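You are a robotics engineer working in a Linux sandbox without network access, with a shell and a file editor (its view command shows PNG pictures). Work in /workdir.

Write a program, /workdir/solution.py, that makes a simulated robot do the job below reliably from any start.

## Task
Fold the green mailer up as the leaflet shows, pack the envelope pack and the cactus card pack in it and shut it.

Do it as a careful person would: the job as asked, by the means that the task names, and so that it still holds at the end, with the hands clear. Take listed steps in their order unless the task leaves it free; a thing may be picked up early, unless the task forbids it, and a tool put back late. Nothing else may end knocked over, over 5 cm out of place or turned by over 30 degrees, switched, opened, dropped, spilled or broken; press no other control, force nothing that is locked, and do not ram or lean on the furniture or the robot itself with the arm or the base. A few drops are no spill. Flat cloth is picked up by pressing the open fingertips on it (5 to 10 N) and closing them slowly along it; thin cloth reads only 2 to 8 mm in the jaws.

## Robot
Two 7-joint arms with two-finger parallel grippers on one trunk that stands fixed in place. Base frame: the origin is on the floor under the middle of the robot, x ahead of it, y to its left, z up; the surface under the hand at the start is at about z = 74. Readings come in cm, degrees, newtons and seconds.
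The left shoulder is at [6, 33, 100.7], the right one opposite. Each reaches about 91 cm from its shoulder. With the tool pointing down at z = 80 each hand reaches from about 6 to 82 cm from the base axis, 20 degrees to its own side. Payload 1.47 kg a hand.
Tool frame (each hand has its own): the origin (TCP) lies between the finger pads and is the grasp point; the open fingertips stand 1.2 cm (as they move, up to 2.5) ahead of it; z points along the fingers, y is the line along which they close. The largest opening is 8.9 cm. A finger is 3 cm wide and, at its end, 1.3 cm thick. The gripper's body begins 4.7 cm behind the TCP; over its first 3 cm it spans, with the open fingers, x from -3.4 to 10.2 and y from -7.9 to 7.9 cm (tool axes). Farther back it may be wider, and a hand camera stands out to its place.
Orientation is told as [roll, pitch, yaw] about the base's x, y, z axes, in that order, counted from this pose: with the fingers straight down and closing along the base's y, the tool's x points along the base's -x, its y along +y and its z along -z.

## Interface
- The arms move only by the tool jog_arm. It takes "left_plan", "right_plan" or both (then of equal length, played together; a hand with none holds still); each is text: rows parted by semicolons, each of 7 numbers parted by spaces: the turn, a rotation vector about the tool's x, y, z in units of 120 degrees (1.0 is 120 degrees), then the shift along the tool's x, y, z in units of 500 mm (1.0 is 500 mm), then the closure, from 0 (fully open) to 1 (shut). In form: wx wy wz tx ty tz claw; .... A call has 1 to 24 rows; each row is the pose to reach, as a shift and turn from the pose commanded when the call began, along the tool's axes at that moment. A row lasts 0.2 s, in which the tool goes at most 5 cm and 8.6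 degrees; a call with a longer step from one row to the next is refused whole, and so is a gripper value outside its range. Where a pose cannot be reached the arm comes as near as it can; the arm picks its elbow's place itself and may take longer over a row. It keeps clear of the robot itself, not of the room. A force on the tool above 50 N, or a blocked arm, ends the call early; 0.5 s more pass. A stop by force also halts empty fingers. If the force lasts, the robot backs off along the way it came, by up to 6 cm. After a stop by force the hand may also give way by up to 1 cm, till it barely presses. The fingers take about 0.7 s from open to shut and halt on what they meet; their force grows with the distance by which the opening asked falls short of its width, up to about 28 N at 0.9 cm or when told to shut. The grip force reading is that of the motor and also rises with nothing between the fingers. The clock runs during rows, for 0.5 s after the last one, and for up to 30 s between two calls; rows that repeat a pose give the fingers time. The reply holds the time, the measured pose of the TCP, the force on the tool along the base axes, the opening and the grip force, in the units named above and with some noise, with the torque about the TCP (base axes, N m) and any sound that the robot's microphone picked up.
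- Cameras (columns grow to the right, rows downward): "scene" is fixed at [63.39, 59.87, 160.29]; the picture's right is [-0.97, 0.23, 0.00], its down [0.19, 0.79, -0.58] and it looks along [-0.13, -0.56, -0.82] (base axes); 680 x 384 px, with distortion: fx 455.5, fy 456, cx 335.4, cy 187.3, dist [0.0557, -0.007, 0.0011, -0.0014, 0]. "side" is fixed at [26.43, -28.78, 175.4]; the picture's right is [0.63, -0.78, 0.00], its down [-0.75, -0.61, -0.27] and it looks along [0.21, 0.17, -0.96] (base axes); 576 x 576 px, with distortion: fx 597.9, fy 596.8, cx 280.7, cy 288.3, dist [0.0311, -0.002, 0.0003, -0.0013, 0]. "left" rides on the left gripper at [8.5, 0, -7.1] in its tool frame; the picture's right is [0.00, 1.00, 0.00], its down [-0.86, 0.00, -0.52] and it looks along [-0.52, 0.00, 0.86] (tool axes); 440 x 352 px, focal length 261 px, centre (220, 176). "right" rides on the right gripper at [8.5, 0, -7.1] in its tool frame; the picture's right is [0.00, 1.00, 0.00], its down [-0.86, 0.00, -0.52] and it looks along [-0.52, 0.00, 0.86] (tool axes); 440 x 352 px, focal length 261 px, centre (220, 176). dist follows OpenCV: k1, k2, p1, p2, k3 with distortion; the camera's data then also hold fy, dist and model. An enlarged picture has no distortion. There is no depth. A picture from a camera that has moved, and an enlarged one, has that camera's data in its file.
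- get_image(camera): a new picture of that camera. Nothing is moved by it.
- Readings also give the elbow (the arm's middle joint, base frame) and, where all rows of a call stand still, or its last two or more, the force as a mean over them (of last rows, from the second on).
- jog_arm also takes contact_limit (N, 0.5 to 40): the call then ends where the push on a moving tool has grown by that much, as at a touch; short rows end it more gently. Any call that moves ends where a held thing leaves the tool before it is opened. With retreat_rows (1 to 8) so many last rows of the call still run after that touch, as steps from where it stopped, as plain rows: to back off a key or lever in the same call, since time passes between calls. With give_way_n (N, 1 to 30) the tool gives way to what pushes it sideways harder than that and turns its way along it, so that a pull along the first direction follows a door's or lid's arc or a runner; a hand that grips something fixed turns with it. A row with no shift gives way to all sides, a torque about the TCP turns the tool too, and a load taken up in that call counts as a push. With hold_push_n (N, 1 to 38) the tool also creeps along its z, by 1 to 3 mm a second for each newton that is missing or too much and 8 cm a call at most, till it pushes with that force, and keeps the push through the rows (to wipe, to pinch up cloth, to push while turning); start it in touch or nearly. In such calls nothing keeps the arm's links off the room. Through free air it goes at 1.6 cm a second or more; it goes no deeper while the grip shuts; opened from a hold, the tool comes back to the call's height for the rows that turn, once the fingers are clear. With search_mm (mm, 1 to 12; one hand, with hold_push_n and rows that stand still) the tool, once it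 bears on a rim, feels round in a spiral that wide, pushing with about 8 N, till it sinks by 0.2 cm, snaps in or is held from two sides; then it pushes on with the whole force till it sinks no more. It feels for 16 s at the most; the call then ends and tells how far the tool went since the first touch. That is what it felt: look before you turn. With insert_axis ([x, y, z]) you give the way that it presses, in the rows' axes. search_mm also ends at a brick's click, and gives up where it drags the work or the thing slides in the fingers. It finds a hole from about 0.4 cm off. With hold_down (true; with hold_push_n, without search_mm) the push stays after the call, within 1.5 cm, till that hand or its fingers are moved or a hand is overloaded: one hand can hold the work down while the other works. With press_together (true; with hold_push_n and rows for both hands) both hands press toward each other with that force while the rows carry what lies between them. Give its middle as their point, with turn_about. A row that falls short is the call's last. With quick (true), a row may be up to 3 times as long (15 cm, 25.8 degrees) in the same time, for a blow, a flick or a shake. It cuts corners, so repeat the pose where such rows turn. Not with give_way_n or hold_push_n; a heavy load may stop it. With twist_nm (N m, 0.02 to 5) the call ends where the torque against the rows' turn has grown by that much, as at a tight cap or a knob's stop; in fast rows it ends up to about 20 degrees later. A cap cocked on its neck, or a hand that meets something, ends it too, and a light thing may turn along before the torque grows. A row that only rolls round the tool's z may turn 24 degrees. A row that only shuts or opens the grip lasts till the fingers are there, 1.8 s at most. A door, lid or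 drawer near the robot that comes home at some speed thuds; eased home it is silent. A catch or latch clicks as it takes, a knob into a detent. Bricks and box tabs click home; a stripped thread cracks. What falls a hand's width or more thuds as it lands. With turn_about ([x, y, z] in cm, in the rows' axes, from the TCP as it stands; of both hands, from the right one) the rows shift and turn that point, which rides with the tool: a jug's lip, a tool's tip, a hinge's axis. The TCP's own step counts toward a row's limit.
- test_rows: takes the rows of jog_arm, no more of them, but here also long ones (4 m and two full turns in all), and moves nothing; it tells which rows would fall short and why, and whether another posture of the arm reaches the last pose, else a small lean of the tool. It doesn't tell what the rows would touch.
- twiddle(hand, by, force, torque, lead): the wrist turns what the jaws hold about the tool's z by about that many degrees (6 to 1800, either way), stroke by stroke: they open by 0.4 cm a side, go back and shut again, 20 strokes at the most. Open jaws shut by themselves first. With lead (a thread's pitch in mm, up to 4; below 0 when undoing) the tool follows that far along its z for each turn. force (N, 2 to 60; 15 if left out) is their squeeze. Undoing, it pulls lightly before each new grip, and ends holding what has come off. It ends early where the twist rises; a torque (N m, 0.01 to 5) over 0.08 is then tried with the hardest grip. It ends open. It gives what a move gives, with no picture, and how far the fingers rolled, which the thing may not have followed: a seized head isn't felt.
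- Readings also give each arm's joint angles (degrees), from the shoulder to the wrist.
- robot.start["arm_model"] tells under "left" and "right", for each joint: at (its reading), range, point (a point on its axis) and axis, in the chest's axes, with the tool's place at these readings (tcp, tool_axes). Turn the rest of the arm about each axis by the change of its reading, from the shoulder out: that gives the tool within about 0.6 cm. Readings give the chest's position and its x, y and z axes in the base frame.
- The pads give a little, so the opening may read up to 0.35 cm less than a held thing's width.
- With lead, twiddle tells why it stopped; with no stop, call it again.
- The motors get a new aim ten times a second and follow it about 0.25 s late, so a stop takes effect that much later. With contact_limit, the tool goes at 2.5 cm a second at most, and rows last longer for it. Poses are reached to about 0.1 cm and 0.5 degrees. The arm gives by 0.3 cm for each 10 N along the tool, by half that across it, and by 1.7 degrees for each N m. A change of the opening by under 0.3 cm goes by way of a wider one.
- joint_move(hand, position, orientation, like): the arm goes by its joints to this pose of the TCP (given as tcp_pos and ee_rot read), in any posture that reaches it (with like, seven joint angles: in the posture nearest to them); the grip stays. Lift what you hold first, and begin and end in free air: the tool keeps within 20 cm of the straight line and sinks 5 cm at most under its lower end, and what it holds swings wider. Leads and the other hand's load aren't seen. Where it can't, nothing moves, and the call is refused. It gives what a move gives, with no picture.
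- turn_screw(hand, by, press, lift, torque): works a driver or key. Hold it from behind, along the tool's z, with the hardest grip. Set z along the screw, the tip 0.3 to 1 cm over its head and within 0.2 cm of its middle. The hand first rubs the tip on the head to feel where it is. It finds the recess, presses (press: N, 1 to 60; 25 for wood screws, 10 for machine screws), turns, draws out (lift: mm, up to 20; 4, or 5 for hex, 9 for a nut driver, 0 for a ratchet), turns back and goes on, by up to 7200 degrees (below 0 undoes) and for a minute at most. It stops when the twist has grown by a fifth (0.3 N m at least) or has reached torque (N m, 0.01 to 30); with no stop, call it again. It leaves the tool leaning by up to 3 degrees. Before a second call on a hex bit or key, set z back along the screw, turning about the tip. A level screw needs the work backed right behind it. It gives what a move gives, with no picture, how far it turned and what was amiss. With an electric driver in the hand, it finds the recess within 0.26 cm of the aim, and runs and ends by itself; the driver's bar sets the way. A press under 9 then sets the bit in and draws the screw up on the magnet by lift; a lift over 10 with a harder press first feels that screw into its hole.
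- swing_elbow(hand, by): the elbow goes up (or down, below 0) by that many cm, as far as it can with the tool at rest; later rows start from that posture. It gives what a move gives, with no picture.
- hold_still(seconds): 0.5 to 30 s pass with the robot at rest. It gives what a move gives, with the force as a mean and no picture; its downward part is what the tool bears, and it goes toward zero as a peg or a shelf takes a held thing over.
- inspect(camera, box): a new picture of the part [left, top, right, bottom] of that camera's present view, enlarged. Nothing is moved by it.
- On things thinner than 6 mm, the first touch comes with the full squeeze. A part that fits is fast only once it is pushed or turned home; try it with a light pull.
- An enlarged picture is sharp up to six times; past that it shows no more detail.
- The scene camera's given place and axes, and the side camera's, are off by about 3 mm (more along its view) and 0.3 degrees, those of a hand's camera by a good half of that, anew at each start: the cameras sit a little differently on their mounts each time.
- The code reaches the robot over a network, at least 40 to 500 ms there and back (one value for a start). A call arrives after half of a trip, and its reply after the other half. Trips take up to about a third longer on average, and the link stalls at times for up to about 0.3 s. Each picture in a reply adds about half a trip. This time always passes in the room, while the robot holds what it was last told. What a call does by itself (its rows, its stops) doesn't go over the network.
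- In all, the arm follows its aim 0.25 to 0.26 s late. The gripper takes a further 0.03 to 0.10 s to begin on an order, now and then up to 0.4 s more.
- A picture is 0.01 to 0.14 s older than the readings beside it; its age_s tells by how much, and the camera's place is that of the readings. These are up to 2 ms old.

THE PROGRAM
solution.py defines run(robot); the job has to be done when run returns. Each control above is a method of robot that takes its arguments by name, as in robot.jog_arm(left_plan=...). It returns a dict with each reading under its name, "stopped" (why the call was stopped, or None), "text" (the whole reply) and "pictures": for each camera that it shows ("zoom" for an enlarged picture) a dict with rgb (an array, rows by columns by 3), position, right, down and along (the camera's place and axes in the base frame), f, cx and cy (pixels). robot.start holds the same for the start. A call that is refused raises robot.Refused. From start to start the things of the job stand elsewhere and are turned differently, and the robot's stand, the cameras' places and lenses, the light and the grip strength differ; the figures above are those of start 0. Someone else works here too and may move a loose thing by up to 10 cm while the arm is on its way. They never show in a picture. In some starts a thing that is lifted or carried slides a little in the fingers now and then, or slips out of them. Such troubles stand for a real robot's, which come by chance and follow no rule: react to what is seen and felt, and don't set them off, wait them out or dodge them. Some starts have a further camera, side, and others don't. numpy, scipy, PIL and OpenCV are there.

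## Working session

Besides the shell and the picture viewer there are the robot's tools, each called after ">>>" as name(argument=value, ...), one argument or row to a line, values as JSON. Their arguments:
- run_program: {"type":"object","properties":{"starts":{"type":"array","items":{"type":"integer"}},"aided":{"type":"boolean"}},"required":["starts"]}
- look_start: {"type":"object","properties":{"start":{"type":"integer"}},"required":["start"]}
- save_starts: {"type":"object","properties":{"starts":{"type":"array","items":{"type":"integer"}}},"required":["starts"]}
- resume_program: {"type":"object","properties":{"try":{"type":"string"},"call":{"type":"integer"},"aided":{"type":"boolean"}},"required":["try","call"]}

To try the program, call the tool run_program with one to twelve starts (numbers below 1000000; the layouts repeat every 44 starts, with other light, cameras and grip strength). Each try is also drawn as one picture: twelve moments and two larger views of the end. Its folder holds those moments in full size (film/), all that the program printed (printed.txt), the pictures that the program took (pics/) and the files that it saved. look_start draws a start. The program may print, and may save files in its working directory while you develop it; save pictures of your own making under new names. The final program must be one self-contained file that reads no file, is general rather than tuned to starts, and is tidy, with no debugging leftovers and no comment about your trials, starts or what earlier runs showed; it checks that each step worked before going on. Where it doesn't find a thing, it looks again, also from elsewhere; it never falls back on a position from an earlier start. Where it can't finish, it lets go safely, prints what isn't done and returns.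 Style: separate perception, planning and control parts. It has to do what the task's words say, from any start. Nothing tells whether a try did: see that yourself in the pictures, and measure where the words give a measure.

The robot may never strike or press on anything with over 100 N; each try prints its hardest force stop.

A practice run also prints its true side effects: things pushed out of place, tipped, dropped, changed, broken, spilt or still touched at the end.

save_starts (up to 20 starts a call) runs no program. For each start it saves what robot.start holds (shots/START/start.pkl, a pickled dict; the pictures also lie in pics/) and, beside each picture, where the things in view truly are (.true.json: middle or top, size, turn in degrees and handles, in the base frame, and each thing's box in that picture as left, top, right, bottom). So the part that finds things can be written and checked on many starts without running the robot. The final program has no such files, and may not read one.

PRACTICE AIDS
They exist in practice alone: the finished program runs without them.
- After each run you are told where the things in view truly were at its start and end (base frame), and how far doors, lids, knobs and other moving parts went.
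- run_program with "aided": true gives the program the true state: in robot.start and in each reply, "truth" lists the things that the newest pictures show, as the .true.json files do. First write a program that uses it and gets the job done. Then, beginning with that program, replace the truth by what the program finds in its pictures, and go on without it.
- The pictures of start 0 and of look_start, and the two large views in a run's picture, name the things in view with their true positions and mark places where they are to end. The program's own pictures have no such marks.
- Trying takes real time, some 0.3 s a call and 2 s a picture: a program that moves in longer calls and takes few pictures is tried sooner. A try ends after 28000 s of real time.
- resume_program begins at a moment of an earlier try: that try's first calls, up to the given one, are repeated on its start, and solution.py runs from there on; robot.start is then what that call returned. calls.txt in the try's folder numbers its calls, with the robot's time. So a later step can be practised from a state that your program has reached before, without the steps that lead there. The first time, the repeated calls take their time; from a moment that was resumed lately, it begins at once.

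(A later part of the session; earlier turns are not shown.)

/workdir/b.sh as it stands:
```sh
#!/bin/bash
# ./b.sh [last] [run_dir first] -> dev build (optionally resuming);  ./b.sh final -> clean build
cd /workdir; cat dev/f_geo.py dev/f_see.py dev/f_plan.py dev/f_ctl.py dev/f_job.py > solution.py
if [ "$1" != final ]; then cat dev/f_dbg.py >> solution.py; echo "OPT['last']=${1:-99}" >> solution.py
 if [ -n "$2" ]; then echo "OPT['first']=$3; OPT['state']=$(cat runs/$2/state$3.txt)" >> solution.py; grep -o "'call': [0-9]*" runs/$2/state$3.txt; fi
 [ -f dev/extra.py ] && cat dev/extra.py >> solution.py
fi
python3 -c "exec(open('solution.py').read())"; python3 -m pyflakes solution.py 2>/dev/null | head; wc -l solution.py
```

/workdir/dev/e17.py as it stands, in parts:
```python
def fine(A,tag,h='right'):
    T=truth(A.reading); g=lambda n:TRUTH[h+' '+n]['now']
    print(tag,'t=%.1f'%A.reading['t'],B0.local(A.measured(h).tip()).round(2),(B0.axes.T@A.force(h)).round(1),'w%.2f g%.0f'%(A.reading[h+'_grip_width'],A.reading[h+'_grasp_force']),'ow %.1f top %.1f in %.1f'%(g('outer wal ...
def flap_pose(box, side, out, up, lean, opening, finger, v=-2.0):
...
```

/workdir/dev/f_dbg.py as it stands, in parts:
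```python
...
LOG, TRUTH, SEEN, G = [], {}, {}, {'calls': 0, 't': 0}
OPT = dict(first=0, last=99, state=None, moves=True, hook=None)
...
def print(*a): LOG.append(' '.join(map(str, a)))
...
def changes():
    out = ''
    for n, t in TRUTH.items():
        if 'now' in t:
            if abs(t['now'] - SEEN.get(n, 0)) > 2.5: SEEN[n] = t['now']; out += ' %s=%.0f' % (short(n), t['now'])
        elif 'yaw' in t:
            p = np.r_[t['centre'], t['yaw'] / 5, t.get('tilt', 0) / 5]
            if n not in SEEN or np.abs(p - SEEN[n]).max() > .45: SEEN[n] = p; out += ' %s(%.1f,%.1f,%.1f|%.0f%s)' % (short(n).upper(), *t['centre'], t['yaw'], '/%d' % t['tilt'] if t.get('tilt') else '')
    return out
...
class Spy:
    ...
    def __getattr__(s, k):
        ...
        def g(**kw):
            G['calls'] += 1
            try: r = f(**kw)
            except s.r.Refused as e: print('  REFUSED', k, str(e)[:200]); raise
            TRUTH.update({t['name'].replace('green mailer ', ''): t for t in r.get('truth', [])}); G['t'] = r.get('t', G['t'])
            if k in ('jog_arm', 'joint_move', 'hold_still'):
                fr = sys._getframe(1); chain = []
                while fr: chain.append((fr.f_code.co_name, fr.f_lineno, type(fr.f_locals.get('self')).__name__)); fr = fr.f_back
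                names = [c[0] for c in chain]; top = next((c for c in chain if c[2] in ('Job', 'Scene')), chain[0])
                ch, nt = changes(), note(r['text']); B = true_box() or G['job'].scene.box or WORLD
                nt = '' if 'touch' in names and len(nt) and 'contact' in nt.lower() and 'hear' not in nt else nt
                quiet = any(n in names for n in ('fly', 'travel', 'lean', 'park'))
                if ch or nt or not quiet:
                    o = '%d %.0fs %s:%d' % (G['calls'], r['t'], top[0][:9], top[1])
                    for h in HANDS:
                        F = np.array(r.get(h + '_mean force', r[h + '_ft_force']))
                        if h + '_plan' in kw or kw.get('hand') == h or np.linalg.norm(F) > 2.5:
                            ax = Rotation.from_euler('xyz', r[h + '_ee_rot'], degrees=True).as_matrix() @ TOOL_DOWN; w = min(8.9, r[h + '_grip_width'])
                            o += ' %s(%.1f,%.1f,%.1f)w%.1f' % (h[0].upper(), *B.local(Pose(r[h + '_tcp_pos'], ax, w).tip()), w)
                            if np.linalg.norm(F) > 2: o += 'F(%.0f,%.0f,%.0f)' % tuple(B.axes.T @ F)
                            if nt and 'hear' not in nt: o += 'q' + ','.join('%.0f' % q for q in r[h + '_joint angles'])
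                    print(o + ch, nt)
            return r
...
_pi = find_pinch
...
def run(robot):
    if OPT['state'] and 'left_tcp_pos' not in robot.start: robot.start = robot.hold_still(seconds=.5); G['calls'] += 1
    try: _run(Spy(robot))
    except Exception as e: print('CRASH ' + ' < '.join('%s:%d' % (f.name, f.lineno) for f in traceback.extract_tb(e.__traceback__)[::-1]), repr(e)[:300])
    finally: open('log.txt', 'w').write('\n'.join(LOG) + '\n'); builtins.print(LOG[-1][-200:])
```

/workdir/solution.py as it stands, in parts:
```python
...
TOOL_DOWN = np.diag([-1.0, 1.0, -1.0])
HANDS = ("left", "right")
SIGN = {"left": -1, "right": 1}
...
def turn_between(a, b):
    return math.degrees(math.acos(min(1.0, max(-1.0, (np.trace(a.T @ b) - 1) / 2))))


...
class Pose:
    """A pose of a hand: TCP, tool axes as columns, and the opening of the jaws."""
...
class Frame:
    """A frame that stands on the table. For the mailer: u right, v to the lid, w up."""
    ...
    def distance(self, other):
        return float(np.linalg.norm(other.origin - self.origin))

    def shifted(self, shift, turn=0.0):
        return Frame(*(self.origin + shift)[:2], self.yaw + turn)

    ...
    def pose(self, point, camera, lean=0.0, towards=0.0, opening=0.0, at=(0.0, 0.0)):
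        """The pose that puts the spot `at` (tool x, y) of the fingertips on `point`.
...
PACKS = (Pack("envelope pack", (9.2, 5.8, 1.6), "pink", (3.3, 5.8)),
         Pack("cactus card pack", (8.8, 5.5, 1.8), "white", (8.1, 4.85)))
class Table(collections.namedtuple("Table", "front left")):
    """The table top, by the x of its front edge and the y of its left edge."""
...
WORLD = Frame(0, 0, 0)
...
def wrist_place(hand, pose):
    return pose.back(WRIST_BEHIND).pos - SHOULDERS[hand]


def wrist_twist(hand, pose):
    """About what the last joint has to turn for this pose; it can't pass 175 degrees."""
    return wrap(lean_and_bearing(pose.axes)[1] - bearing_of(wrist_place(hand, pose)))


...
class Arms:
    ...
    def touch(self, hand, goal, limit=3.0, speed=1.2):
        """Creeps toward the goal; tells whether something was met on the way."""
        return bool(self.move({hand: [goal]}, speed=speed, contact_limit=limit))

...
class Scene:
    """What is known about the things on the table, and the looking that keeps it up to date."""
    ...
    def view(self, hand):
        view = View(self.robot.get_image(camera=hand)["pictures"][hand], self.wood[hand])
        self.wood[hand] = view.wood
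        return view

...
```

>>> run_program(
  starts=[2,1,8],
  aided=true,
)

```text
start 2: the program ran to its end; ended at 4 s after 1 calls; force stops 0; side effects: none; picture: runs/045_start2/film.png
truly, at the start (base frame, cm): green mailer middle [43.6, 23.2, 74.1], turned -62.0 degrees; envelope pack middle [56.8, -2.8, 74.8], turned -124.0 degrees; green mailer inside top [43.9, 23.3, 74.2], turned -62.0 degrees; cactus card pack middle [42.1, -8.2, 74.9], turned -73.0 degrees; green mailer left outer wall middle [37.8, 33.8, 74.1], turned to -0.0 degrees (shut 90.0, open 0.0); green mailer front wall middle [35.8, 19.0, 74.1], turned to 0.0 degrees (shut 90.0, open 0.0); green mailer right inner wall middle [52.4, 6.9, 74.1], turned to 0.0 degrees (shut 90.0, open 0.0); green mailer back wall middle [51.4, 27.4, 74.1], turned to -0.0 degrees (shut 90.0, open 0.0); green mailer left front ear middle [30.5, 29.1, 74.1], turned to -0.0 degrees (shut 90.0, open 0.0); green mailer right front ear middle [41.4, 9.0, 74.1], turned to -0.0 degrees (shut 90.0, open 0.0); green mailer left wall top middle [36.3, 36.6, 74.1], turned to 0.0 degrees (shut 90.0, open 0.0); green mailer left back ear middle [45.8, 37.3, 74.1], turned to 0.0 degrees (shut 90.0, open 0.0); green mailer right wall top middle [50.9, 9.7, 74.1], turned to 0.0 degrees (shut 90.0, open 0.0); green mailer left inner wall middle [34.8, 39.4, 74.1], turned to 0.0 degrees (shut 90.0, open 0.0); green mailer right outer wall middle [49.3, 12.5, 74.1], turned to -0.0 degrees (shut 90.0, open 0.0); green mailer right back ear middle [56.7, 17.2, 74.1], turned to 0.0 degrees (shut 90.0, open 0.0)
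truly, at the end (base frame, cm): green mailer middle [43.6, 23.2, 74.1], turned -62.0 degrees; envelope pack middle [56.8, -2.8, 74.8], turned -124.0 degrees; green mailer inside top [43.9, 23.3, 74.2], turned -62.0 degrees; cactus card pack middle [42.1, -8.2, 74.9], turned -73.0 degrees; green mailer right inner wall middle [52.4, 6.9, 74.1], turned to 0.0 degrees (shut 90.0, open 0.0); green mailer right front ear middle [41.4, 9.0, 74.1], turned to -0.0 degrees (shut 90.0, open 0.0); green mailer right wall top middle [50.9, 9.7, 74.1], turned to 0.0 degrees (shut 90.0, open 0.0); green mailer right outer wall middle [49.3, 12.5, 74.1], turned to -0.0 degrees (shut 90.0, open 0.0); green mailer right back ear middle [56.7, 17.2, 74.1], turned to 0.0 degrees (shut 90.0, open 0.0); mailer leaflet middle [78.0, -10.6, 87.3], turned -94.0 degrees; green mailer front wall middle [35.8, 19.0, 74.1], turned to 0.0 degrees (shut 90.0, open 0.0); green mailer back wall middle [51.4, 27.4, 74.1], turned to -0.0 degrees (shut 90.0, open 0.0); green mailer right lid wing middle [64.2, 22.3, 74.1], turned to 0.0 degrees (shut 90.0, open 0.0)
truly, parts that move: green mailer left outer wall turns from 90 (shut) to 0 (open) degrees: -0 at the start, -0 to -0 on the way, -0 at the end; green mailer front wall turns from 90 (shut) to 0 (open) degrees: 0 at the start, 0 to 0 on the way, 0 at the end; green mailer right inner wall turns from 90 (shut) to 0 (open) degrees: 0 at the start, 0 to 0 on the way, 0 at the end; green mailer back wall turns from 90 (shut) to 0 (open) degrees: -0 at the start, -0 to -0 on the way, -0 at the end; green mailer left front ear turns from 90 (shut) to 0 (open) degrees: -0 at the start, -0 to -0 on the way, -0 at the end; green mailer right front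 ear turns from 90 (shut) to 0 (open) degrees: -0 at the start, -0 to -0 on the way, -0 at the end; green mailer left wall top turns from 90 (shut) to 0 (open) degrees: 0 at the start, 0 to 0 on the way, 0 at the end; green mailer left back ear turns from 90 (shut) to 0 (open) degrees: 0 at the start, 0 to 0 on the way, 0 at the end
CRASH changes:1329 < g:1351 < fly:790 < look:895 < survey:900 < g:1403 < run:1306 < run:1414 KeyError('centre')

start 1: the program ran to its end; ended at 4 s after 1 calls; force stops 0; side effects: none; picture: runs/045_start1/film.png
truly, at the start (base frame, cm): green mailer middle [53.9, 11.4, 74.2], turned -116.0 degrees; envelope pack middle [64.4, -21.3, 74.8], turned 106.0 degrees; green mailer inside top [54.3, 11.2, 74.3], turned -116.0 degrees; cactus card pack middle [43.5, -22.8, 74.9], turned -164.0 degrees; green mailer front wall middle [46.0, 15.2, 74.2], turned to 0.0 degrees (shut 90.0, open 0.0); green mailer left front ear middle [51.0, 25.4, 74.3], turned to -0.0 degrees (shut 90.0, open 0.0); green mailer right front ear middle [41.1, 4.8, 74.1], turned to 0.4 degrees (shut 90.0, open 0.0); green mailer left outer wall middle [59.2, 22.3, 74.3], turned to -0.1 degrees (shut 90.0, open 0.0); green mailer right outer wall middle [48.7, 0.5, 74.1], turned to 0.5 degrees (shut 90.0, open 0.0); green mailer left wall top middle [60.6, 25.2, 74.3], turned to -0.0 degrees (shut 90.0, open 0.0); green mailer right inner wall middle [45.9, -5.3, 74.1], turned to 0.0 degrees (shut 90.0, open 0.0); green mailer right wall top middle [47.3, -2.5, 74.1], turned to 0.0 degrees (shut 90.0, open 0.0); green mailer left inner wall middle [61.9, 28.0, 74.3], turned to -0.0 degrees (shut 90.0, open 0.0); green mailer back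 wall middle [61.9, 7.5, 74.2], turned to 0.2 degrees (shut 90.0, open 0.0); green mailer left back ear middle [66.7, 17.9, 74.3], turned to 0.0 degrees (shut 90.0, open 0.0); green mailer right back ear middle [56.8, -2.7, 74.1], turned to 0.5 degrees (shut 90.0, open 0.0)
truly, at the end (base frame, cm): green mailer middle [53.9, 11.4, 74.2], turned -116.0 degrees; envelope pack middle [64.4, -21.3, 74.8], turned 106.0 degrees; green mailer inside top [54.3, 11.2, 74.3], turned -116.0 degrees; cactus card pack middle [43.5, -22.8, 74.9], turned -164.0 degrees; green mailer right inner wall middle [45.9, -5.3, 74.1], turned to 0.0 degrees (shut 90.0, open 0.0); green mailer right wall top middle [47.3, -2.5, 74.1], turned to 0.0 degrees (shut 90.0, open 0.0); green mailer right outer wall middle [48.7, 0.5, 74.1], turned to 0.5 degrees (shut 90.0, open 0.0); green mailer right back ear middle [56.8, -2.7, 74.1], turned to 0.5 degrees (shut 90.0, open 0.0); green mailer right front ear middle [41.1, 4.8, 74.1], turned to 0.4 degrees (shut 90.0, open 0.0); green mailer right lid wing middle [65.4, -5.8, 74.2], turned to -0.0 degrees (shut 90.0, open 0.0); green mailer left front ear middle [51.0, 25.4, 74.3], turned to -0.0 degrees (shut 90.0, open 0.0); green mailer left outer wall middle [59.2, 22.3, 74.3], turned to -0.1 degrees (shut 90.0, open 0.0); green mailer left wall top middle [60.6, 25.2, 74.3], turned to -0.0 degrees (shut 90.0, open 0.0); green mailer left inner wall middle [61.9, 28.0, 74.3], turned to -0.0 degrees (shut 90.0, open 0.0)
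truly, parts that move: green mailer front wall turns from 90 (shut) to 0 (open) degrees: 0 at the start, 0 to 0 on the way, 0 at the end; green mailer left front ear turns from 90 (shut) to 0 (open) degrees: -0 at the start, -0 to -0 on the way, -0 at the end; green mailer right front ear turns from 90 (shut) to 0 (open) degrees: 0.4 at the start, 0.4 to 0.4 on the way, 0.4 at the end; green mailer left outer wall turns from 90 (shut) to 0 (open) degrees: -0.1 at the start, -0.1 to -0.1 on the way, -0.1 at the end; green mailer right outer wall turns from 90 (shut) to 0 (open) degrees: 0.5 at the start, 0.5 to 0.5 on the way, 0.5 at the end; green mailer left wall top turns from 90 (shut) to 0 (open) degrees: -0 at the start, -0 to -0 on the way, -0 at the end; green mailer right inner wall turns from 90 (shut) to 0 (open) degrees: 0 at the start, 0 to 0 on the way, 0 at the end; green mailer right wall top turns from 90 (shut) to 0 (open) degrees: 0 at the start, 0 to 0 on the way, 0 at the end
CRASH changes:1329 < g:1351 < fly:790 < look:895 < survey:900 < g:1403 < run:1306 < run:1414 KeyError('centre')

start 8: the program ran to its end; ended at 4 s after 1 calls; force stops 0; side effects: none; picture: runs/045_start8/film.png
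truly, at the start (base frame, cm): green mailer middle [62.2, 20.2, 74.1], turned -79.0 degrees; envelope pack middle [70.1, -18.9, 74.8], turned -143.0 degrees; green mailer inside top [62.6, 20.3, 74.2], turned -79.0 degrees; cactus card pack middle [57.6, -24.2, 74.9], turned -114.0 degrees; green mailer front wall middle [53.5, 18.6, 74.1], turned to 0.0 degrees (shut 90.0, open 0.0); green mailer left front ear middle [51.5, 29.8, 74.1], turned to -0.0 degrees (shut 90.0, open 0.0); tea towel middle [60.5, -54.8, 74.1]; green mailer right front ear middle [55.8, 7.4, 74.1], turned to -0.0 degrees (shut 90.0, open 0.0); green mailer left outer wall middle [59.9, 32.1, 74.1], turned to -0.0 degrees (shut 90.0, open 0.0); green mailer left wall top middle [59.3, 35.3, 74.1], turned to 0.0 degrees (shut 90.0, open 0.0); green mailer left inner wall middle [58.7, 38.4, 74.1], turned to 0.0 degrees (shut 90.0, open 0.0); green mailer right outer wall middle [64.4, 8.3, 74.1], turned to -0.0 degrees (shut 90.0, open 0.0); green mailer right wall top middle [65.0, 5.1, 74.1], turned to 0.0 degrees (shut 90.0, open 0.0); green mailer back wall middle [70.9, 21.9, 74.1], turned to -0.0 degrees (shut 90.0, open 0.0); green mailer left back ear middle [68.6, 33.1, 74.1], turned to 0.0 degrees (shut 90.0, open 0.0); green mailer right inner wall middle [65.6, 2.0, 74.1], turned to 0.0 degrees (shut 90.0, open 0.0)
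truly, at the end (base frame, cm): green mailer middle [62.2, 20.2, 74.1], turned -79.0 degrees; envelope pack middle [70.1, -18.9, 74.8], turned -143.0 degrees; green mailer inside top [62.6, 20.3, 74.2], turned -79.0 degrees; cactus card pack middle [57.6, -24.2, 74.9], turned -114.0 degrees; tea towel middle [60.5, -54.8, 74.1]; green mailer left front ear middle [51.5, 29.8, 74.1], turned to -0.0 degrees (shut 90.0, open 0.0); green mailer front wall middle [53.5, 18.6, 74.1], turned to 0.0 degrees (shut 90.0, open 0.0)
truly, parts that move: green mailer front wall turns from 90 (shut) to 0 (open) degrees: 0 at the start, 0 to 0 on the way, 0 at the end; green mailer left front ear turns from 90 (shut) to 0 (open) degrees: -0 at the start, -0 to -0 on the way, -0 at the end; green mailer right front ear turns from 90 (shut) to 0 (open) degrees: -0 at the start, -0 to -0 on the way, -0 at the end; green mailer left outer wall turns from 90 (shut) to 0 (open) degrees: -0 at the start, -0 to -0 on the way, -0 at the end; green mailer left wall top turns from 90 (shut) to 0 (open) degrees: 0 at the start, 0 to 0 on the way, 0 at the end; green mailer left inner wall turns from 90 (shut) to 0 (open) degrees: 0 at the start, 0 to 0 on the way, 0 at the end; green mailer right outer wall turns from 90 (shut) to 0 (open) degrees: -0 at the start, -0 to -0 on the way, -0 at the end; green mailer right wall top turns from 90 (shut) to 0 (open) degrees: 0 at the start, 0 to 0 on the way, 0 at the end
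CRASH changes:1329 < g:1351 < fly:790 < look:895 < survey:900 < g:1403 < run:1306 < run:1414 KeyError('centre')
```

```bash
cd /workdir; sed -i "s/        elif 'yaw' in t:/        elif 'yaw' in t and 'centre' in t:/" dev/f_dbg.py
cat > dev/mock.py <<'E'
"""Dry run of solution.py on a kinematic mock (catches code errors, too-long rows, far or twisted poses)."""
import os,sys,json,glob
os.makedirs('/tmp/mock',exist_ok=True); src=open('/workdir/solution.py').read(); os.chdir('/tmp/mock'); exec(src)
OPT['state']=None; OPT['first']=0; OPT['last']=99
class R:
    class Refused(Exception): pass
    def __init__(s):
        s.p={h:WORLD.pose((44,-SIGN[h]*15,26),180,opening=8.9) for h in HANDS}; s.t=0; s.F={h:0 for h in HANDS}; s.start=s.r(); s.warn=set()
    def r(s,stop=None):
        d={'t':s.t,'stopped':stop,'text':'heard: click, click' if any(f.f_code.co_name=='latch' for f in frames()) else '','pictures':{}}
        names=[f.f_code.co_name for f in frames()]
        for h,p in s.p.items():
            w=p.opening if p.opening>.05 else 5.6 if h=='right' and ('pick' in names or 'put' in names) else .2
            d.update({h+'_tcp_pos':list(p.pos),h+'_ee_rot':list(Rotation.from_matrix(p.axes@TOOL_DOWN).as_euler('xyz',degrees=True)),h+'_grip_width':w,h+'_grasp_force':0,h+'_ft_force':[0,0,0],h+'_torque':[0,0,0],h+'_joint angles':[0]*6+[-SIGN[h]*wrist_twist(h,p)]})
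        return d
    def chk(s,h,p):
        d,tw=np.linalg.norm(wrist_place(h,p)),wrist_twist(h,p)
        if d>68 or abs(tw)>150:
            f=next(f for f in frames() if type(f.f_locals.get('self')).__name__ in('Job','Scene')); k=(f.f_code.co_name,f.f_lineno,h)
            if k not in s.warn: s.warn.add(k); builtins.print('  warn',*k,'reach %.0f twist %.0f'%(d,tw))
    def jog_arm(s,**k):
        for h in HANDS:
            if h+'_plan' in k:
                a=last=s.p[h]; rows=k[h+'_plan'].split(';'); assert len(rows)<=24
                for row in rows:
                    v=np.array(row.split(),float); p=Pose(a.pos+a.axes@v[3:6]*50,a.axes@Rotation.from_rotvec(v[:3]*120,degrees=True).as_matrix(),8.9*(1-v[6]))
                    assert np.linalg.norm(p.pos-last.pos)<5 and turn_between(p.axes,last.axes)<8.6; last=p; s.chk(h,p)
                s.p[h]=p
        s.t+=.2*len(rows)+.5
        return s.r('contact' if 'contact_limit' in k else None)
    def joint_move(s,hand,position,orientation,like):
        s.p[hand]=Pose(position,Rotation.from_euler('xyz',orientation,degrees=True).as_matrix()@TOOL_DOWN,s.p[hand].opening); s.t+=4; s.chk(hand,s.p[hand]); return s.r()
    def hold_still(s,seconds): s.t+=seconds; return s.r()
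def frames():
    f=sys._getframe(1)
    while f: yield f; f=f.f_back
J={1:((53.9,11.4,-116),(84.2,-19.3,-90),35,39),12:((57,29,-119),(86.6,-1.9,-87),45,49),14:((49.9,33.8,-6),(77,8.9,-88),30,54),10:((43.7,13.9,-79),(73.9,-19,-90),25,39)}
Scene.view=lambda s,h:h
for n,(b,st,e,L) in J.items():
    LOG.clear(); G.update(calls=0,pulled=0); sc=lambda:G['job'].scene
    find_table=lambda v:Table(e,L); find_blank=lambda v:sc().box or Frame(*b)
    def find_stand(v,t,g,s):
        if sc().stand and _pi(Frame(*b),Frame(*st),t) and G['pulled']==0 and sc().box.distance(Frame(*b))>1: G['pulled']=1; return Frame(*st).shifted(sc().box.origin-Frame(*b).origin)
        return sc().stand or Frame(*st)
    fit_mailer=lambda v,g,a,u,*s,**k:(g,dict(a),0.)
    def find_pack(v,p,*a,**k):
        names=[f.f_code.co_name for f in frames()]
        return sc().packs.get(p) or Frame(e+10+15*PACKS.index(p),L-55,30)
    r=R(); builtins.print('layout',n); run(r); builtins.print('  calls',G['calls'],'t=%.0f'%r.t,[l for l in LOG if l.startswith('!!')])
E
./b.sh; python3 dev/mock.py
```

```text
1417 solution.py
layout 1
  warn pick 1001 right reach 70 twist 11
  warn slide 1050 left reach 68 twist -1
  warn fold_ears 1166 right reach 39 twist -150
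  warn fold_ears 1167 right reach 41 twist -171
  warn fold_ears 1165 right reach 41 twist -150
  warn fold_ears 1166 left reach 38 twist 154
  warn fold_ears 1167 left reach 39 twist 163
  warn shut_lid 1286 right reach 38 twist 179
  warn shut_lid 1288 right reach 35 twist 180
  warn shut_lid 1290 right reach 34 twist 179
  warn shut_lid 1293 right reach 44 twist -175
  warn shut_lid 1294 right reach 43 twist -175
  warn shut_lid 1296 right reach 43 twist -175
  warn look 895 right reach 46 twist -175
The mailer is folded, packed and shut.
  calls 383 t=763 []
layout 12
  warn pick 1001 right reach 70 twist 1
  warn pick 1006 right reach 77 twist 6
  warn pick 1007 right reach 76 twist 7
  warn put 1018 right reach 75 twist 7
  warn make_room 993 right reach 68 twist 21
  warn raise_back_wall 1090 left reach 72 twist 47
  warn raise_back_wall 1092 right reach 68 twist -126
  warn raise_back_wall 1094 left reach 70 twist 47
  warn fold_ears 1166 right reach 44 twist -160
  warn fold_ears 1167 right reach 45 twist -169
  warn fold_ears 1166 left reach 42 twist 153
  warn fold_ears 1167 left reach 42 twist 161
  warn shut_lid 1286 right reach 40 twist -176
  warn shut_lid 1288 right reach 38 twist -176
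  warn shut_lid 1290 right reach 37 twist -176
  warn shut_lid 1293 right reach 48 twist -172
  warn shut_lid 1294 right reach 47 twist -172
  warn shut_lid 1296 right reach 46 twist -172
  warn look 895 right reach 49 twist -172
The mailer is folded, packed and shut.
  calls 411 t=814 []
layout 14
  warn pick 1001 right reach 72 twist -3
  warn raise_front_wall 1119 right reach 56 twist -150
  warn raise_front_wall 1120 right reach 57 twist -150
  warn raise_front_wall 1122 right reach 57 twist -151
  warn fold_ears 1166 right reach 40 twist -153
  warn fold_ears 1167 right reach 42 twist -174
  warn fold_ears 1164 right reach 43 twist -152
  warn fold_ears 1165 right reach 42 twist -152
  warn fold_ears 1166 left reach 37 twist 151
  warn fold_ears 1167 left reach 38 twist 161
  warn shut_lid 1286 right reach 39 twist 177
  warn shut_lid 1288 right reach 36 twist 177
  warn shut_lid 1290 right reach 35 twist 177
  warn shut_lid 1293 right reach 46 twist -177
  warn shut_lid 1294 right reach 45 twist -177
  warn shut_lid 1296 right reach 45 twist -177
  warn look 895 right reach 48 twist -177
The mailer is folded, packed and shut.
  calls 354 t=709 []
layout 10
  warn fold_ears 1166 right reach 39 twist -150
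  warn fold_ears 1167 right reach 41 twist -171
  warn fold_ears 1165 right reach 41 twist -150
  warn fold_ears 1166 left reach 38 twist 154
  warn fold_ears 1167 left reach 39 twist 163
  warn shut_lid 1286 right reach 38 twist 179
  warn shut_lid 1288 right reach 35 twist 180
  warn shut_lid 1290 right reach 34 twist 179
  warn shut_lid 1293 right reach 44 twist -175
  warn shut_lid 1294 right reach 43 twist -175
  warn shut_lid 1296 right reach 43 twist -175
  warn look 895 right reach 46 twist -175
The mailer is folded, packed and shut.
  calls 325 t=656 []
```

>>> run_program(
  starts=[2,1],
  aided=true,
)

```text
start 2: the program ran to its end; ended at 966 s after 481 calls; force stops 0; side effects: none; picture: runs/046_start2/film.png
truly, at the start (base frame, cm): green mailer middle [43.6, 23.2, 74.1], turned -62.0 degrees; envelope pack middle [56.8, -2.8, 74.8], turned -124.0 degrees; green mailer inside top [43.9, 23.3, 74.2], turned -62.0 degrees; cactus card pack middle [42.1, -8.2, 74.9], turned -73.0 degrees; green mailer left outer wall middle [37.8, 33.8, 74.1], turned to -0.0 degrees (shut 90.0, open 0.0); green mailer front wall middle [35.8, 19.0, 74.1], turned to 0.0 degrees (shut 90.0, open 0.0); green mailer right inner wall middle [52.4, 6.9, 74.1], turned to 0.0 degrees (shut 90.0, open 0.0); green mailer back wall middle [51.4, 27.4, 74.1], turned to -0.0 degrees (shut 90.0, open 0.0); green mailer left front ear middle [30.5, 29.1, 74.1], turned to -0.0 degrees (shut 90.0, open 0.0); green mailer right front ear middle [41.4, 9.0, 74.1], turned to -0.0 degrees (shut 90.0, open 0.0); green mailer left wall top middle [36.3, 36.6, 74.1], turned to 0.0 degrees (shut 90.0, open 0.0); green mailer left back ear middle [45.8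, 37.3, 74.1], turned to 0.0 degrees (shut 90.0, open 0.0); green mailer right wall top middle [50.9, 9.7, 74.1], turned to 0.0 degrees (shut 90.0, open 0.0); green mailer left inner wall middle [34.8, 39.4, 74.1], turned to 0.0 degrees (shut 90.0, open 0.0); green mailer right outer wall middle [49.3, 12.5, 74.1], turned to -0.0 degrees (shut 90.0, open 0.0); green mailer right back ear middle [56.7, 17.2, 74.1], turned to 0.0 degrees (shut 90.0, open 0.0)
truly, at the end (base frame, cm): green mailer middle [50.3, 4.3, 74.1], turned -86.0 degrees; envelope pack middle [50.3, 4.8, 75.0], turned 3.0 degrees; green mailer inside top [50.7, 4.3, 74.2], turned -86.0 degrees; cactus card pack middle [50.4, 4.7, 76.7], turned 3.0 degrees; tea towel middle [50.5, -49.8, 74.1]; green mailer left wall top middle [49.6, 13.2, 80.1], turned to 85.4 degrees (shut 90.0, open 0.0); green mailer left front ear middle [46.1, 12.9, 77.2], turned to 89.5 degrees (shut 90.0, open 0.0); green mailer left outer wall middle [49.6, 13.4, 77.1], turned to 89.5 degrees (shut 90.0, open 0.0); green mailer left inner wall middle [49.6, 12.9, 77.2], turned to 93.9 degrees (shut 90.0, open 0.0); green mailer left lid wing middle [50.3, 12.0, 77.7], turned to 103.2 degrees (shut 90.0, open 0.0); green mailer left back ear middle [53.1, 13.4, 77.2], turned to 89.5 degrees (shut 90.0, open 0.0)
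truly, parts that move: green mailer left outer wall turns from 90 (shut) to 0 (open) degrees: -0 at the start, -0 to -0 on the way, 0 at the end; green mailer front wall turns from 90 (shut) to 0 (open) degrees: 0 at the start, 0 to 0 on the way, 0 at the end; green mailer right inner wall turns from 90 (shut) to 0 (open) degrees: 0 at the start, 0 to 0 on the way, 0 at the end; green mailer back wall turns from 90 (shut) to 0 (open) degrees: -0 at the start, -0 to -0 on the way, -0 at the end; green mailer left front ear turns from 90 (shut) to 0 (open) degrees: -0 at the start, -0 to -0 on the way, -0 at the end; green mailer right front ear turns from 90 (shut) to 0 (open) degrees: -0 at the start, -0 to -0 on the way, -0 at the end; green mailer left wall top turns from 90 (shut) to 0 (open) degrees: 0 at the start, 0 to 0 on the way, -0 at the end; green mailer left back ear turns from 90 (shut) to 0 (open) degrees: 0 at the start, 0 to 0 on the way, 0 at the end
The mailer is folded, packed and shut.

start 1: the program ran to its end; ended at 111 s after 67 calls; force stops 0; side effects: none; picture: runs/046_start1/film.png
truly, at the start (base frame, cm): green mailer middle [53.9, 11.4, 74.2], turned -116.0 degrees; envelope pack middle [64.4, -21.3, 74.8], turned 106.0 degrees; green mailer inside top [54.3, 11.2, 74.3], turned -116.0 degrees; cactus card pack middle [43.5, -22.8, 74.9], turned -164.0 degrees; green mailer front wall middle [46.0, 15.2, 74.2], turned to 0.0 degrees (shut 90.0, open 0.0); green mailer left front ear middle [51.0, 25.4, 74.3], turned to -0.0 degrees (shut 90.0, open 0.0); green mailer right front ear middle [41.1, 4.8, 74.1], turned to 0.4 degrees (shut 90.0, open 0.0); green mailer left outer wall middle [59.2,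 22.3, 74.3], turned to -0.1 degrees (shut 90.0, open 0.0); green mailer right outer wall middle [48.7, 0.5, 74.1], turned to 0.5 degrees (shut 90.0, open 0.0); green mailer left wall top middle [60.6, 25.2, 74.3], turned to -0.0 degrees (shut 90.0, open 0.0); green mailer right inner wall middle [45.9, -5.3, 74.1], turned to 0.0 degrees (shut 90.0, open 0.0); green mailer right wall top middle [47.3, -2.5, 74.1], turned to 0.0 degrees (shut 90.0, open 0.0); green mailer left inner wall middle [61.9, 28.0, 74.3], turned to -0.0 degrees (shut 90.0, open 0.0); green mailer back wall middle [61.9, 7.5, 74.2], turned to 0.2 degrees (shut 90.0, open 0.0); green mailer left back ear middle [66.7, 17.9, 74.3], turned to 0.0 degrees (shut 90.0, open 0.0); green mailer right back ear middle [56.8, -2.7, 74.1], turned to 0.5 degrees (shut 90.0, open 0.0)
truly, at the end (base frame, cm): green mailer middle [45.8, 13.9, 74.2], turned -113.0 degrees; envelope pack middle [54.9, -26.8, 74.8], turned 106.0 degrees; green mailer inside top [46.2, 13.7, 74.3], turned -113.0 degrees; cactus card pack middle [42.1, -26.5, 74.9], turned -164.0 degrees; green mailer left front ear middle [42.2, 27.8, 74.3], turned to -0.0 degrees (shut 90.0, open 0.0); green mailer left inner wall middle [53.0, 31.0, 74.3], turned to -0.0 degrees (shut 90.0, open 0.0); green mailer left wall top middle [51.7, 28.0, 74.3], turned to 0.0 degrees (shut 90.0, open 0.0); green mailer left outer wall middle [50.5, 25.1, 74.3], turned to 0.0 degrees (shut 90.0, open 0.0); green mailer front wall middle [37.7, 17.3, 74.2], turned to -0.0 degrees (shut 90.0, open 0.0); green mailer left back ear middle [58.3, 21.1, 74.3], turned to 0.1 degrees (shut 90.0, open 0.0); green mailer right front ear middle [33.4, 6.7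, 74.1], turned to 0.5 degrees (shut 90.0, open 0.0); tea towel middle [55.5, -59.8, 74.1]
truly, parts that move: green mailer front wall turns from 90 (shut) to 0 (open) degrees: 0 at the start, 0 to 0 on the way, 0 at the end; green mailer left front ear turns from 90 (shut) to 0 (open) degrees: -0 at the start, -0 to -0 on the way, -0 at the end; green mailer right front ear turns from 90 (shut) to 0 (open) degrees: 0.4 at the start, 0.4 to 0.4 on the way, 0.4 at the end; green mailer left outer wall turns from 90 (shut) to 0 (open) degrees: -0.1 at the start, -0.1 to -0.1 on the way, -0.1 at the end; green mailer right outer wall turns from 90 (shut) to 0 (open) degrees: 0.5 at the start, 0.5 to 0.5 on the way, 0.5 at the end; green mailer left wall top turns from 90 (shut) to 0 (open) degrees: -0 at the start, -0 to -0 on the way, -0 at the end; green mailer right inner wall turns from 90 (shut) to 0 (open) degrees: 0 at the start, 0 to 0 on the way, 0 at the end; green mailer right wall top turns from 90 (shut) to 0 (open) degrees: 0 at the start, 0 to 0 on the way, 0 at the end
Not done from laying out the blank on: the right arm was stopped: out of reach
```

View /workdir/runs/046_start2/film.png

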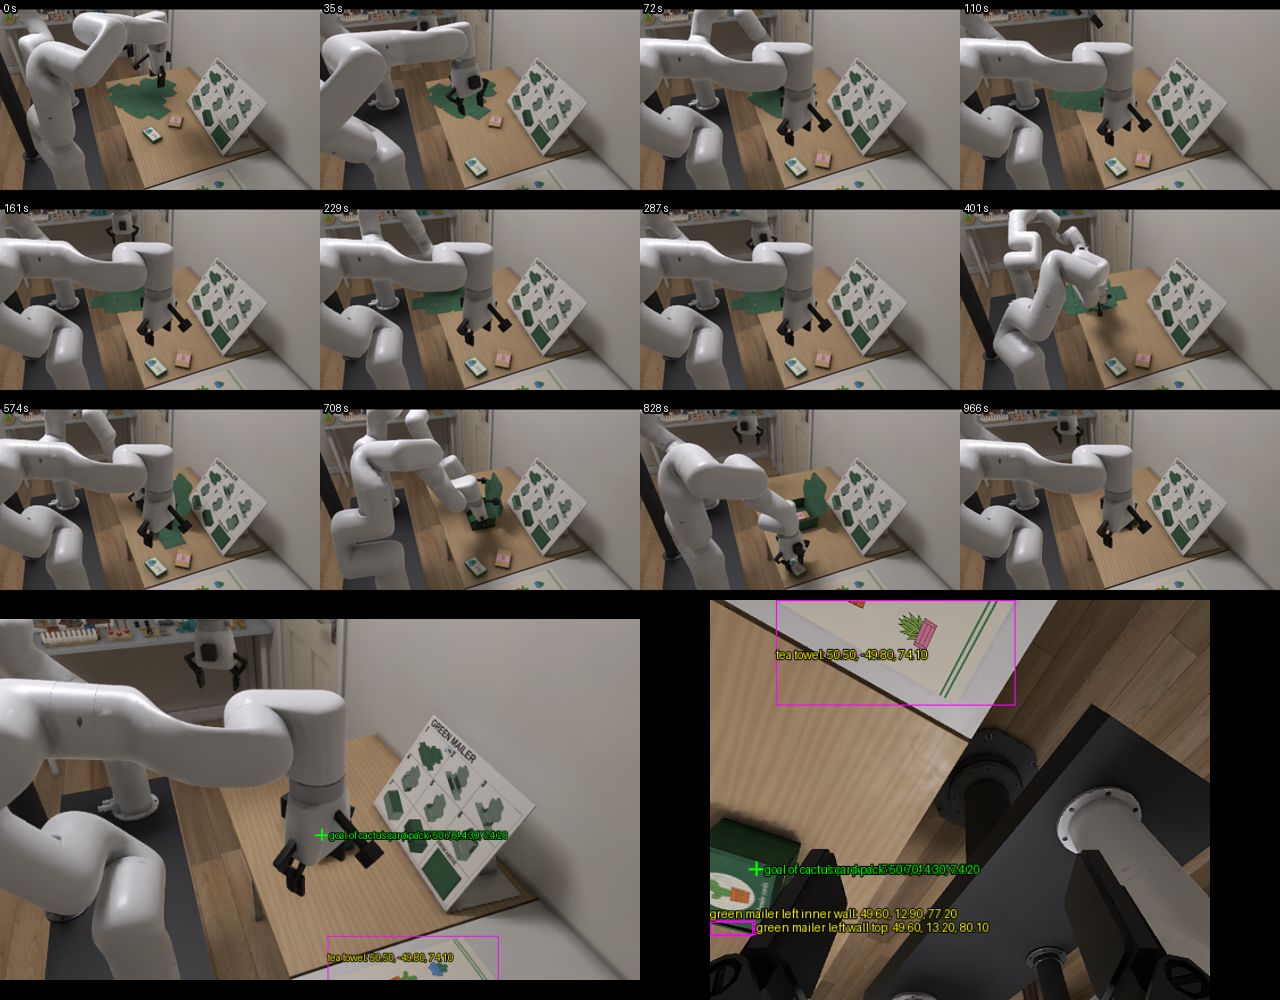

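```bash
cd /workdir; wc runs/046_start2/log.txt; grep -n "####\|\* \|REFUS" runs/046_start2/log.txt | cut -c1-150; tail -n 12 runs/046_start1/log.txt | cut -c1-260
```

```text
  263  2441 20429 runs/046_start2/log.txt
1:#### 0 finding the things call 0 t=0
3:  * stand err(-0.14,-0.05|-0.0) 77.9,-10.6|-94
4:  * fit call 6 v2 s1 err(0.04,-0.02|0.8) q0.019 
5:  * pack ep err(-0.01,0.31|-0.0) 
6:  * pack ccp err(0.03,0.36|-0.6) 
7:#### 1 making room call 6 t=10
8:  * pack ccp err(-0.13,0.12|1.4) 
17:  REFUSED joint_move it found no way there; nothing moved
18:  * pack ep err(0.00,0.22|0.3) 
27:#### 2 laying out the blank call 35 t=60
28:  * fit call 38 v1 s1 err(-0.10,-0.08|0.5) q0.000 
29:  * stand err(-0.09,0.02|0.3) 77.9,-10.6|-94
34:  * fit call 51 v1 s1 err(0.04,-0.19|-0.1) q0.000 
35:  * stand err(0.15,0.01|0.7) 78.2,-10.6|-93
40:  * fit call 65 v1 s1 err(-0.04,-0.12|0.3) q0.000 
41:  * stand err(0.22,0.13|0.5) 78.2,-10.5|-93
46:  * fit call 78 v1 s1 err(0.04,-0.12|0.8) q0.002 
47:  * stand err(0.04,0.18|0.5) 78.0,-10.4|-93
52:  * fit call 90 v1 s1 err(-0.02,-0.19|0.4) q0.003 
53:  * stand err(0.06,-0.01|0.5) 78.1,-10.6|-93
58:  * fit call 101 v1 s1 err(-0.10,-0.04|-0.0) q0.003 
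59:  * stand err(-0.04,0.12|0.3) 78.0,-10.5|-94
64:  * fit call 112 v1 s1 err(-0.19,-0.19|0.3) q0.002 
65:  * stand err(-0.02,0.11|0.5) 78.0,-10.5|-94
70:  * fit call 124 v1 s1 err(-0.13,-0.06|0.3) q0.003 
71:  * stand err(0.02,0.17|0.5) 78.0,-10.4|-94
75:  * fit call 135 v1 s1 err(-0.10,-0.08|0.5) q0.003 
76:  * stand err(0.08,0.08|0.5) 78.1,-10.5|-94
80:  * fit call 146 v1 s1 err(-0.03,0.02|0.1) q0.003 
81:  * stand err(0.21,0.15|0.5) 78.2,-10.4|-93
85:  * fit call 158 v1 s1 err(-0.03,-0.07|0.6) q0.002 
86:  * stand err(0.03,0.28|0.4) 78.0,-10.3|-94
90:  * fit call 168 v1 s1 err(0.07,-0.11|0.7) q0.002 
91:  * stand err(0.26,0.15|0.7) 78.3,-10.4|-93
95:  * fit call 180 v1 s1 err(-0.04,0.03|-0.1) q0.003 
96:  * stand err(-0.03,0.34|0.5) 78.0,-10.3|-93
100:  * fit call 190 v1 s1 err(0.04,-0.26|-0.0) q0.001 
101:  * stand err(0.25,-0.09|0.5) 78.3,-10.7|-94
105:  * fit call 202 v1 s1 err(-0.06,-0.02|0.1) q0.002 
106:  * stand err(-0.02,0.14|0.4) 78.0,-10.5|-94
107:#### 3 raising the back wall call 202 t=377
126:  * fit call 237 v2 s2 err(0.03,0.24|-0.1) q0.011 back 80/79 lid -8/-8 fron 30/30 
127:#### 4 raising the front wall call 237 t=468
135:  * fit call 259 v2 s2 err(0.06,0.30|-0.4) q0.012 back 79/77 lid -8/-8 fron 93/94 lfe -33/-32 rfe -31/-32 
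136:#### 5 turning the mailer to the robot call 259 t=533
142:  * fit call 275 v2 s2 err(0.18,0.11|-0.1) q0.003 back 77/75 lid -10/-8 fron 91/90 
143:#### 6 folding the ears in call 275 t=563
154:  * fit call 301 v2 s2 err(0.28,0.16|-0.1) q0.003 back 71/69 lid -9/-8 rbe 76/73 rfe 77/79 
165:  * fit call 327 v2 s2 err(0.11,0.08|-0.2) q0.008 back 65/65 lid -7/-8 lbe 76/76 lfe 76/79 
166:#### 7 rolling the right wall call 327 t=657
196:#### 8 rolling the left wall call 369 t=736
197:  * fit call 373 v1 s2 err(1.01,0.03|1.5) q0.052 
216:  * fit call 401 v2 s2 err(-0.21,0.17|0.4) q0.020 back 81/84 lid -4/-8 
217:#### 9 packing call 401 t=792
218:  * pack ep err(-0.22,0.17|-0.7) 
228:  * pack ccp err(-0.26,0.19|-0.3) 
237:  * fit call 434 v2 s2 err(-0.15,0.12|0.4) q0.030 back 81/84 lid -5/-8 
238:#### 10 shutting the lid call 434 t=848
261:  * fit call 477 v2 s2 err(-0.37,-0.01|0.5) q0.057 lid 100/98 
262:#### 11 end call 481 t=966
  * pinch way 163 depth 6.4 span -21.3..-11.2 hold [41.1  8.7 74. ]
52 89s push_stan:1066 L(4.8,22.2,31.0)w8.9 ML(77.9,-14.9,87.3|-86) 
  REFUSED joint_move it found no way there; nothing moved
  REFUSED joint_move it found no way there; nothing moved
  REFUSED joint_move it found no way there; nothing moved
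57 95s push_stan:1068 R(17.8,1.0,12.1)w1.8q32,-8,10,149,27,19,-11 right hand out of reach, approached as far as the arm can: row 12 (row 12: the arm would meet the other arm; short by 0.7 cm and 2.0 degrees)
!!!! both:742 < go:745 < travel:778 < fly:799 < push_stand:1068 < lay_out_blank:1037 Failed('the right arm was stopped: out of reach')
58 97s hands_off:976 L(4.4,22.1,2.1)w8.8 
59 98s hands_off:977 L(4.6,22.1,2.3)w8.8q52,43,-23,104,-16,13,56 left hand out of reach, approached as far as the arm can: row 1 (row 1: the arm would meet the other arm; short by 1.3 cm and 0.0 degrees)
60 99s hands_off:976 R(17.9,1.0,12.2)w4.3 
61 101s hands_off:977 R(20.9,0.5,19.5)w4.3 
Not done from laying out the blank on: the right arm was stopped: out of reach
```

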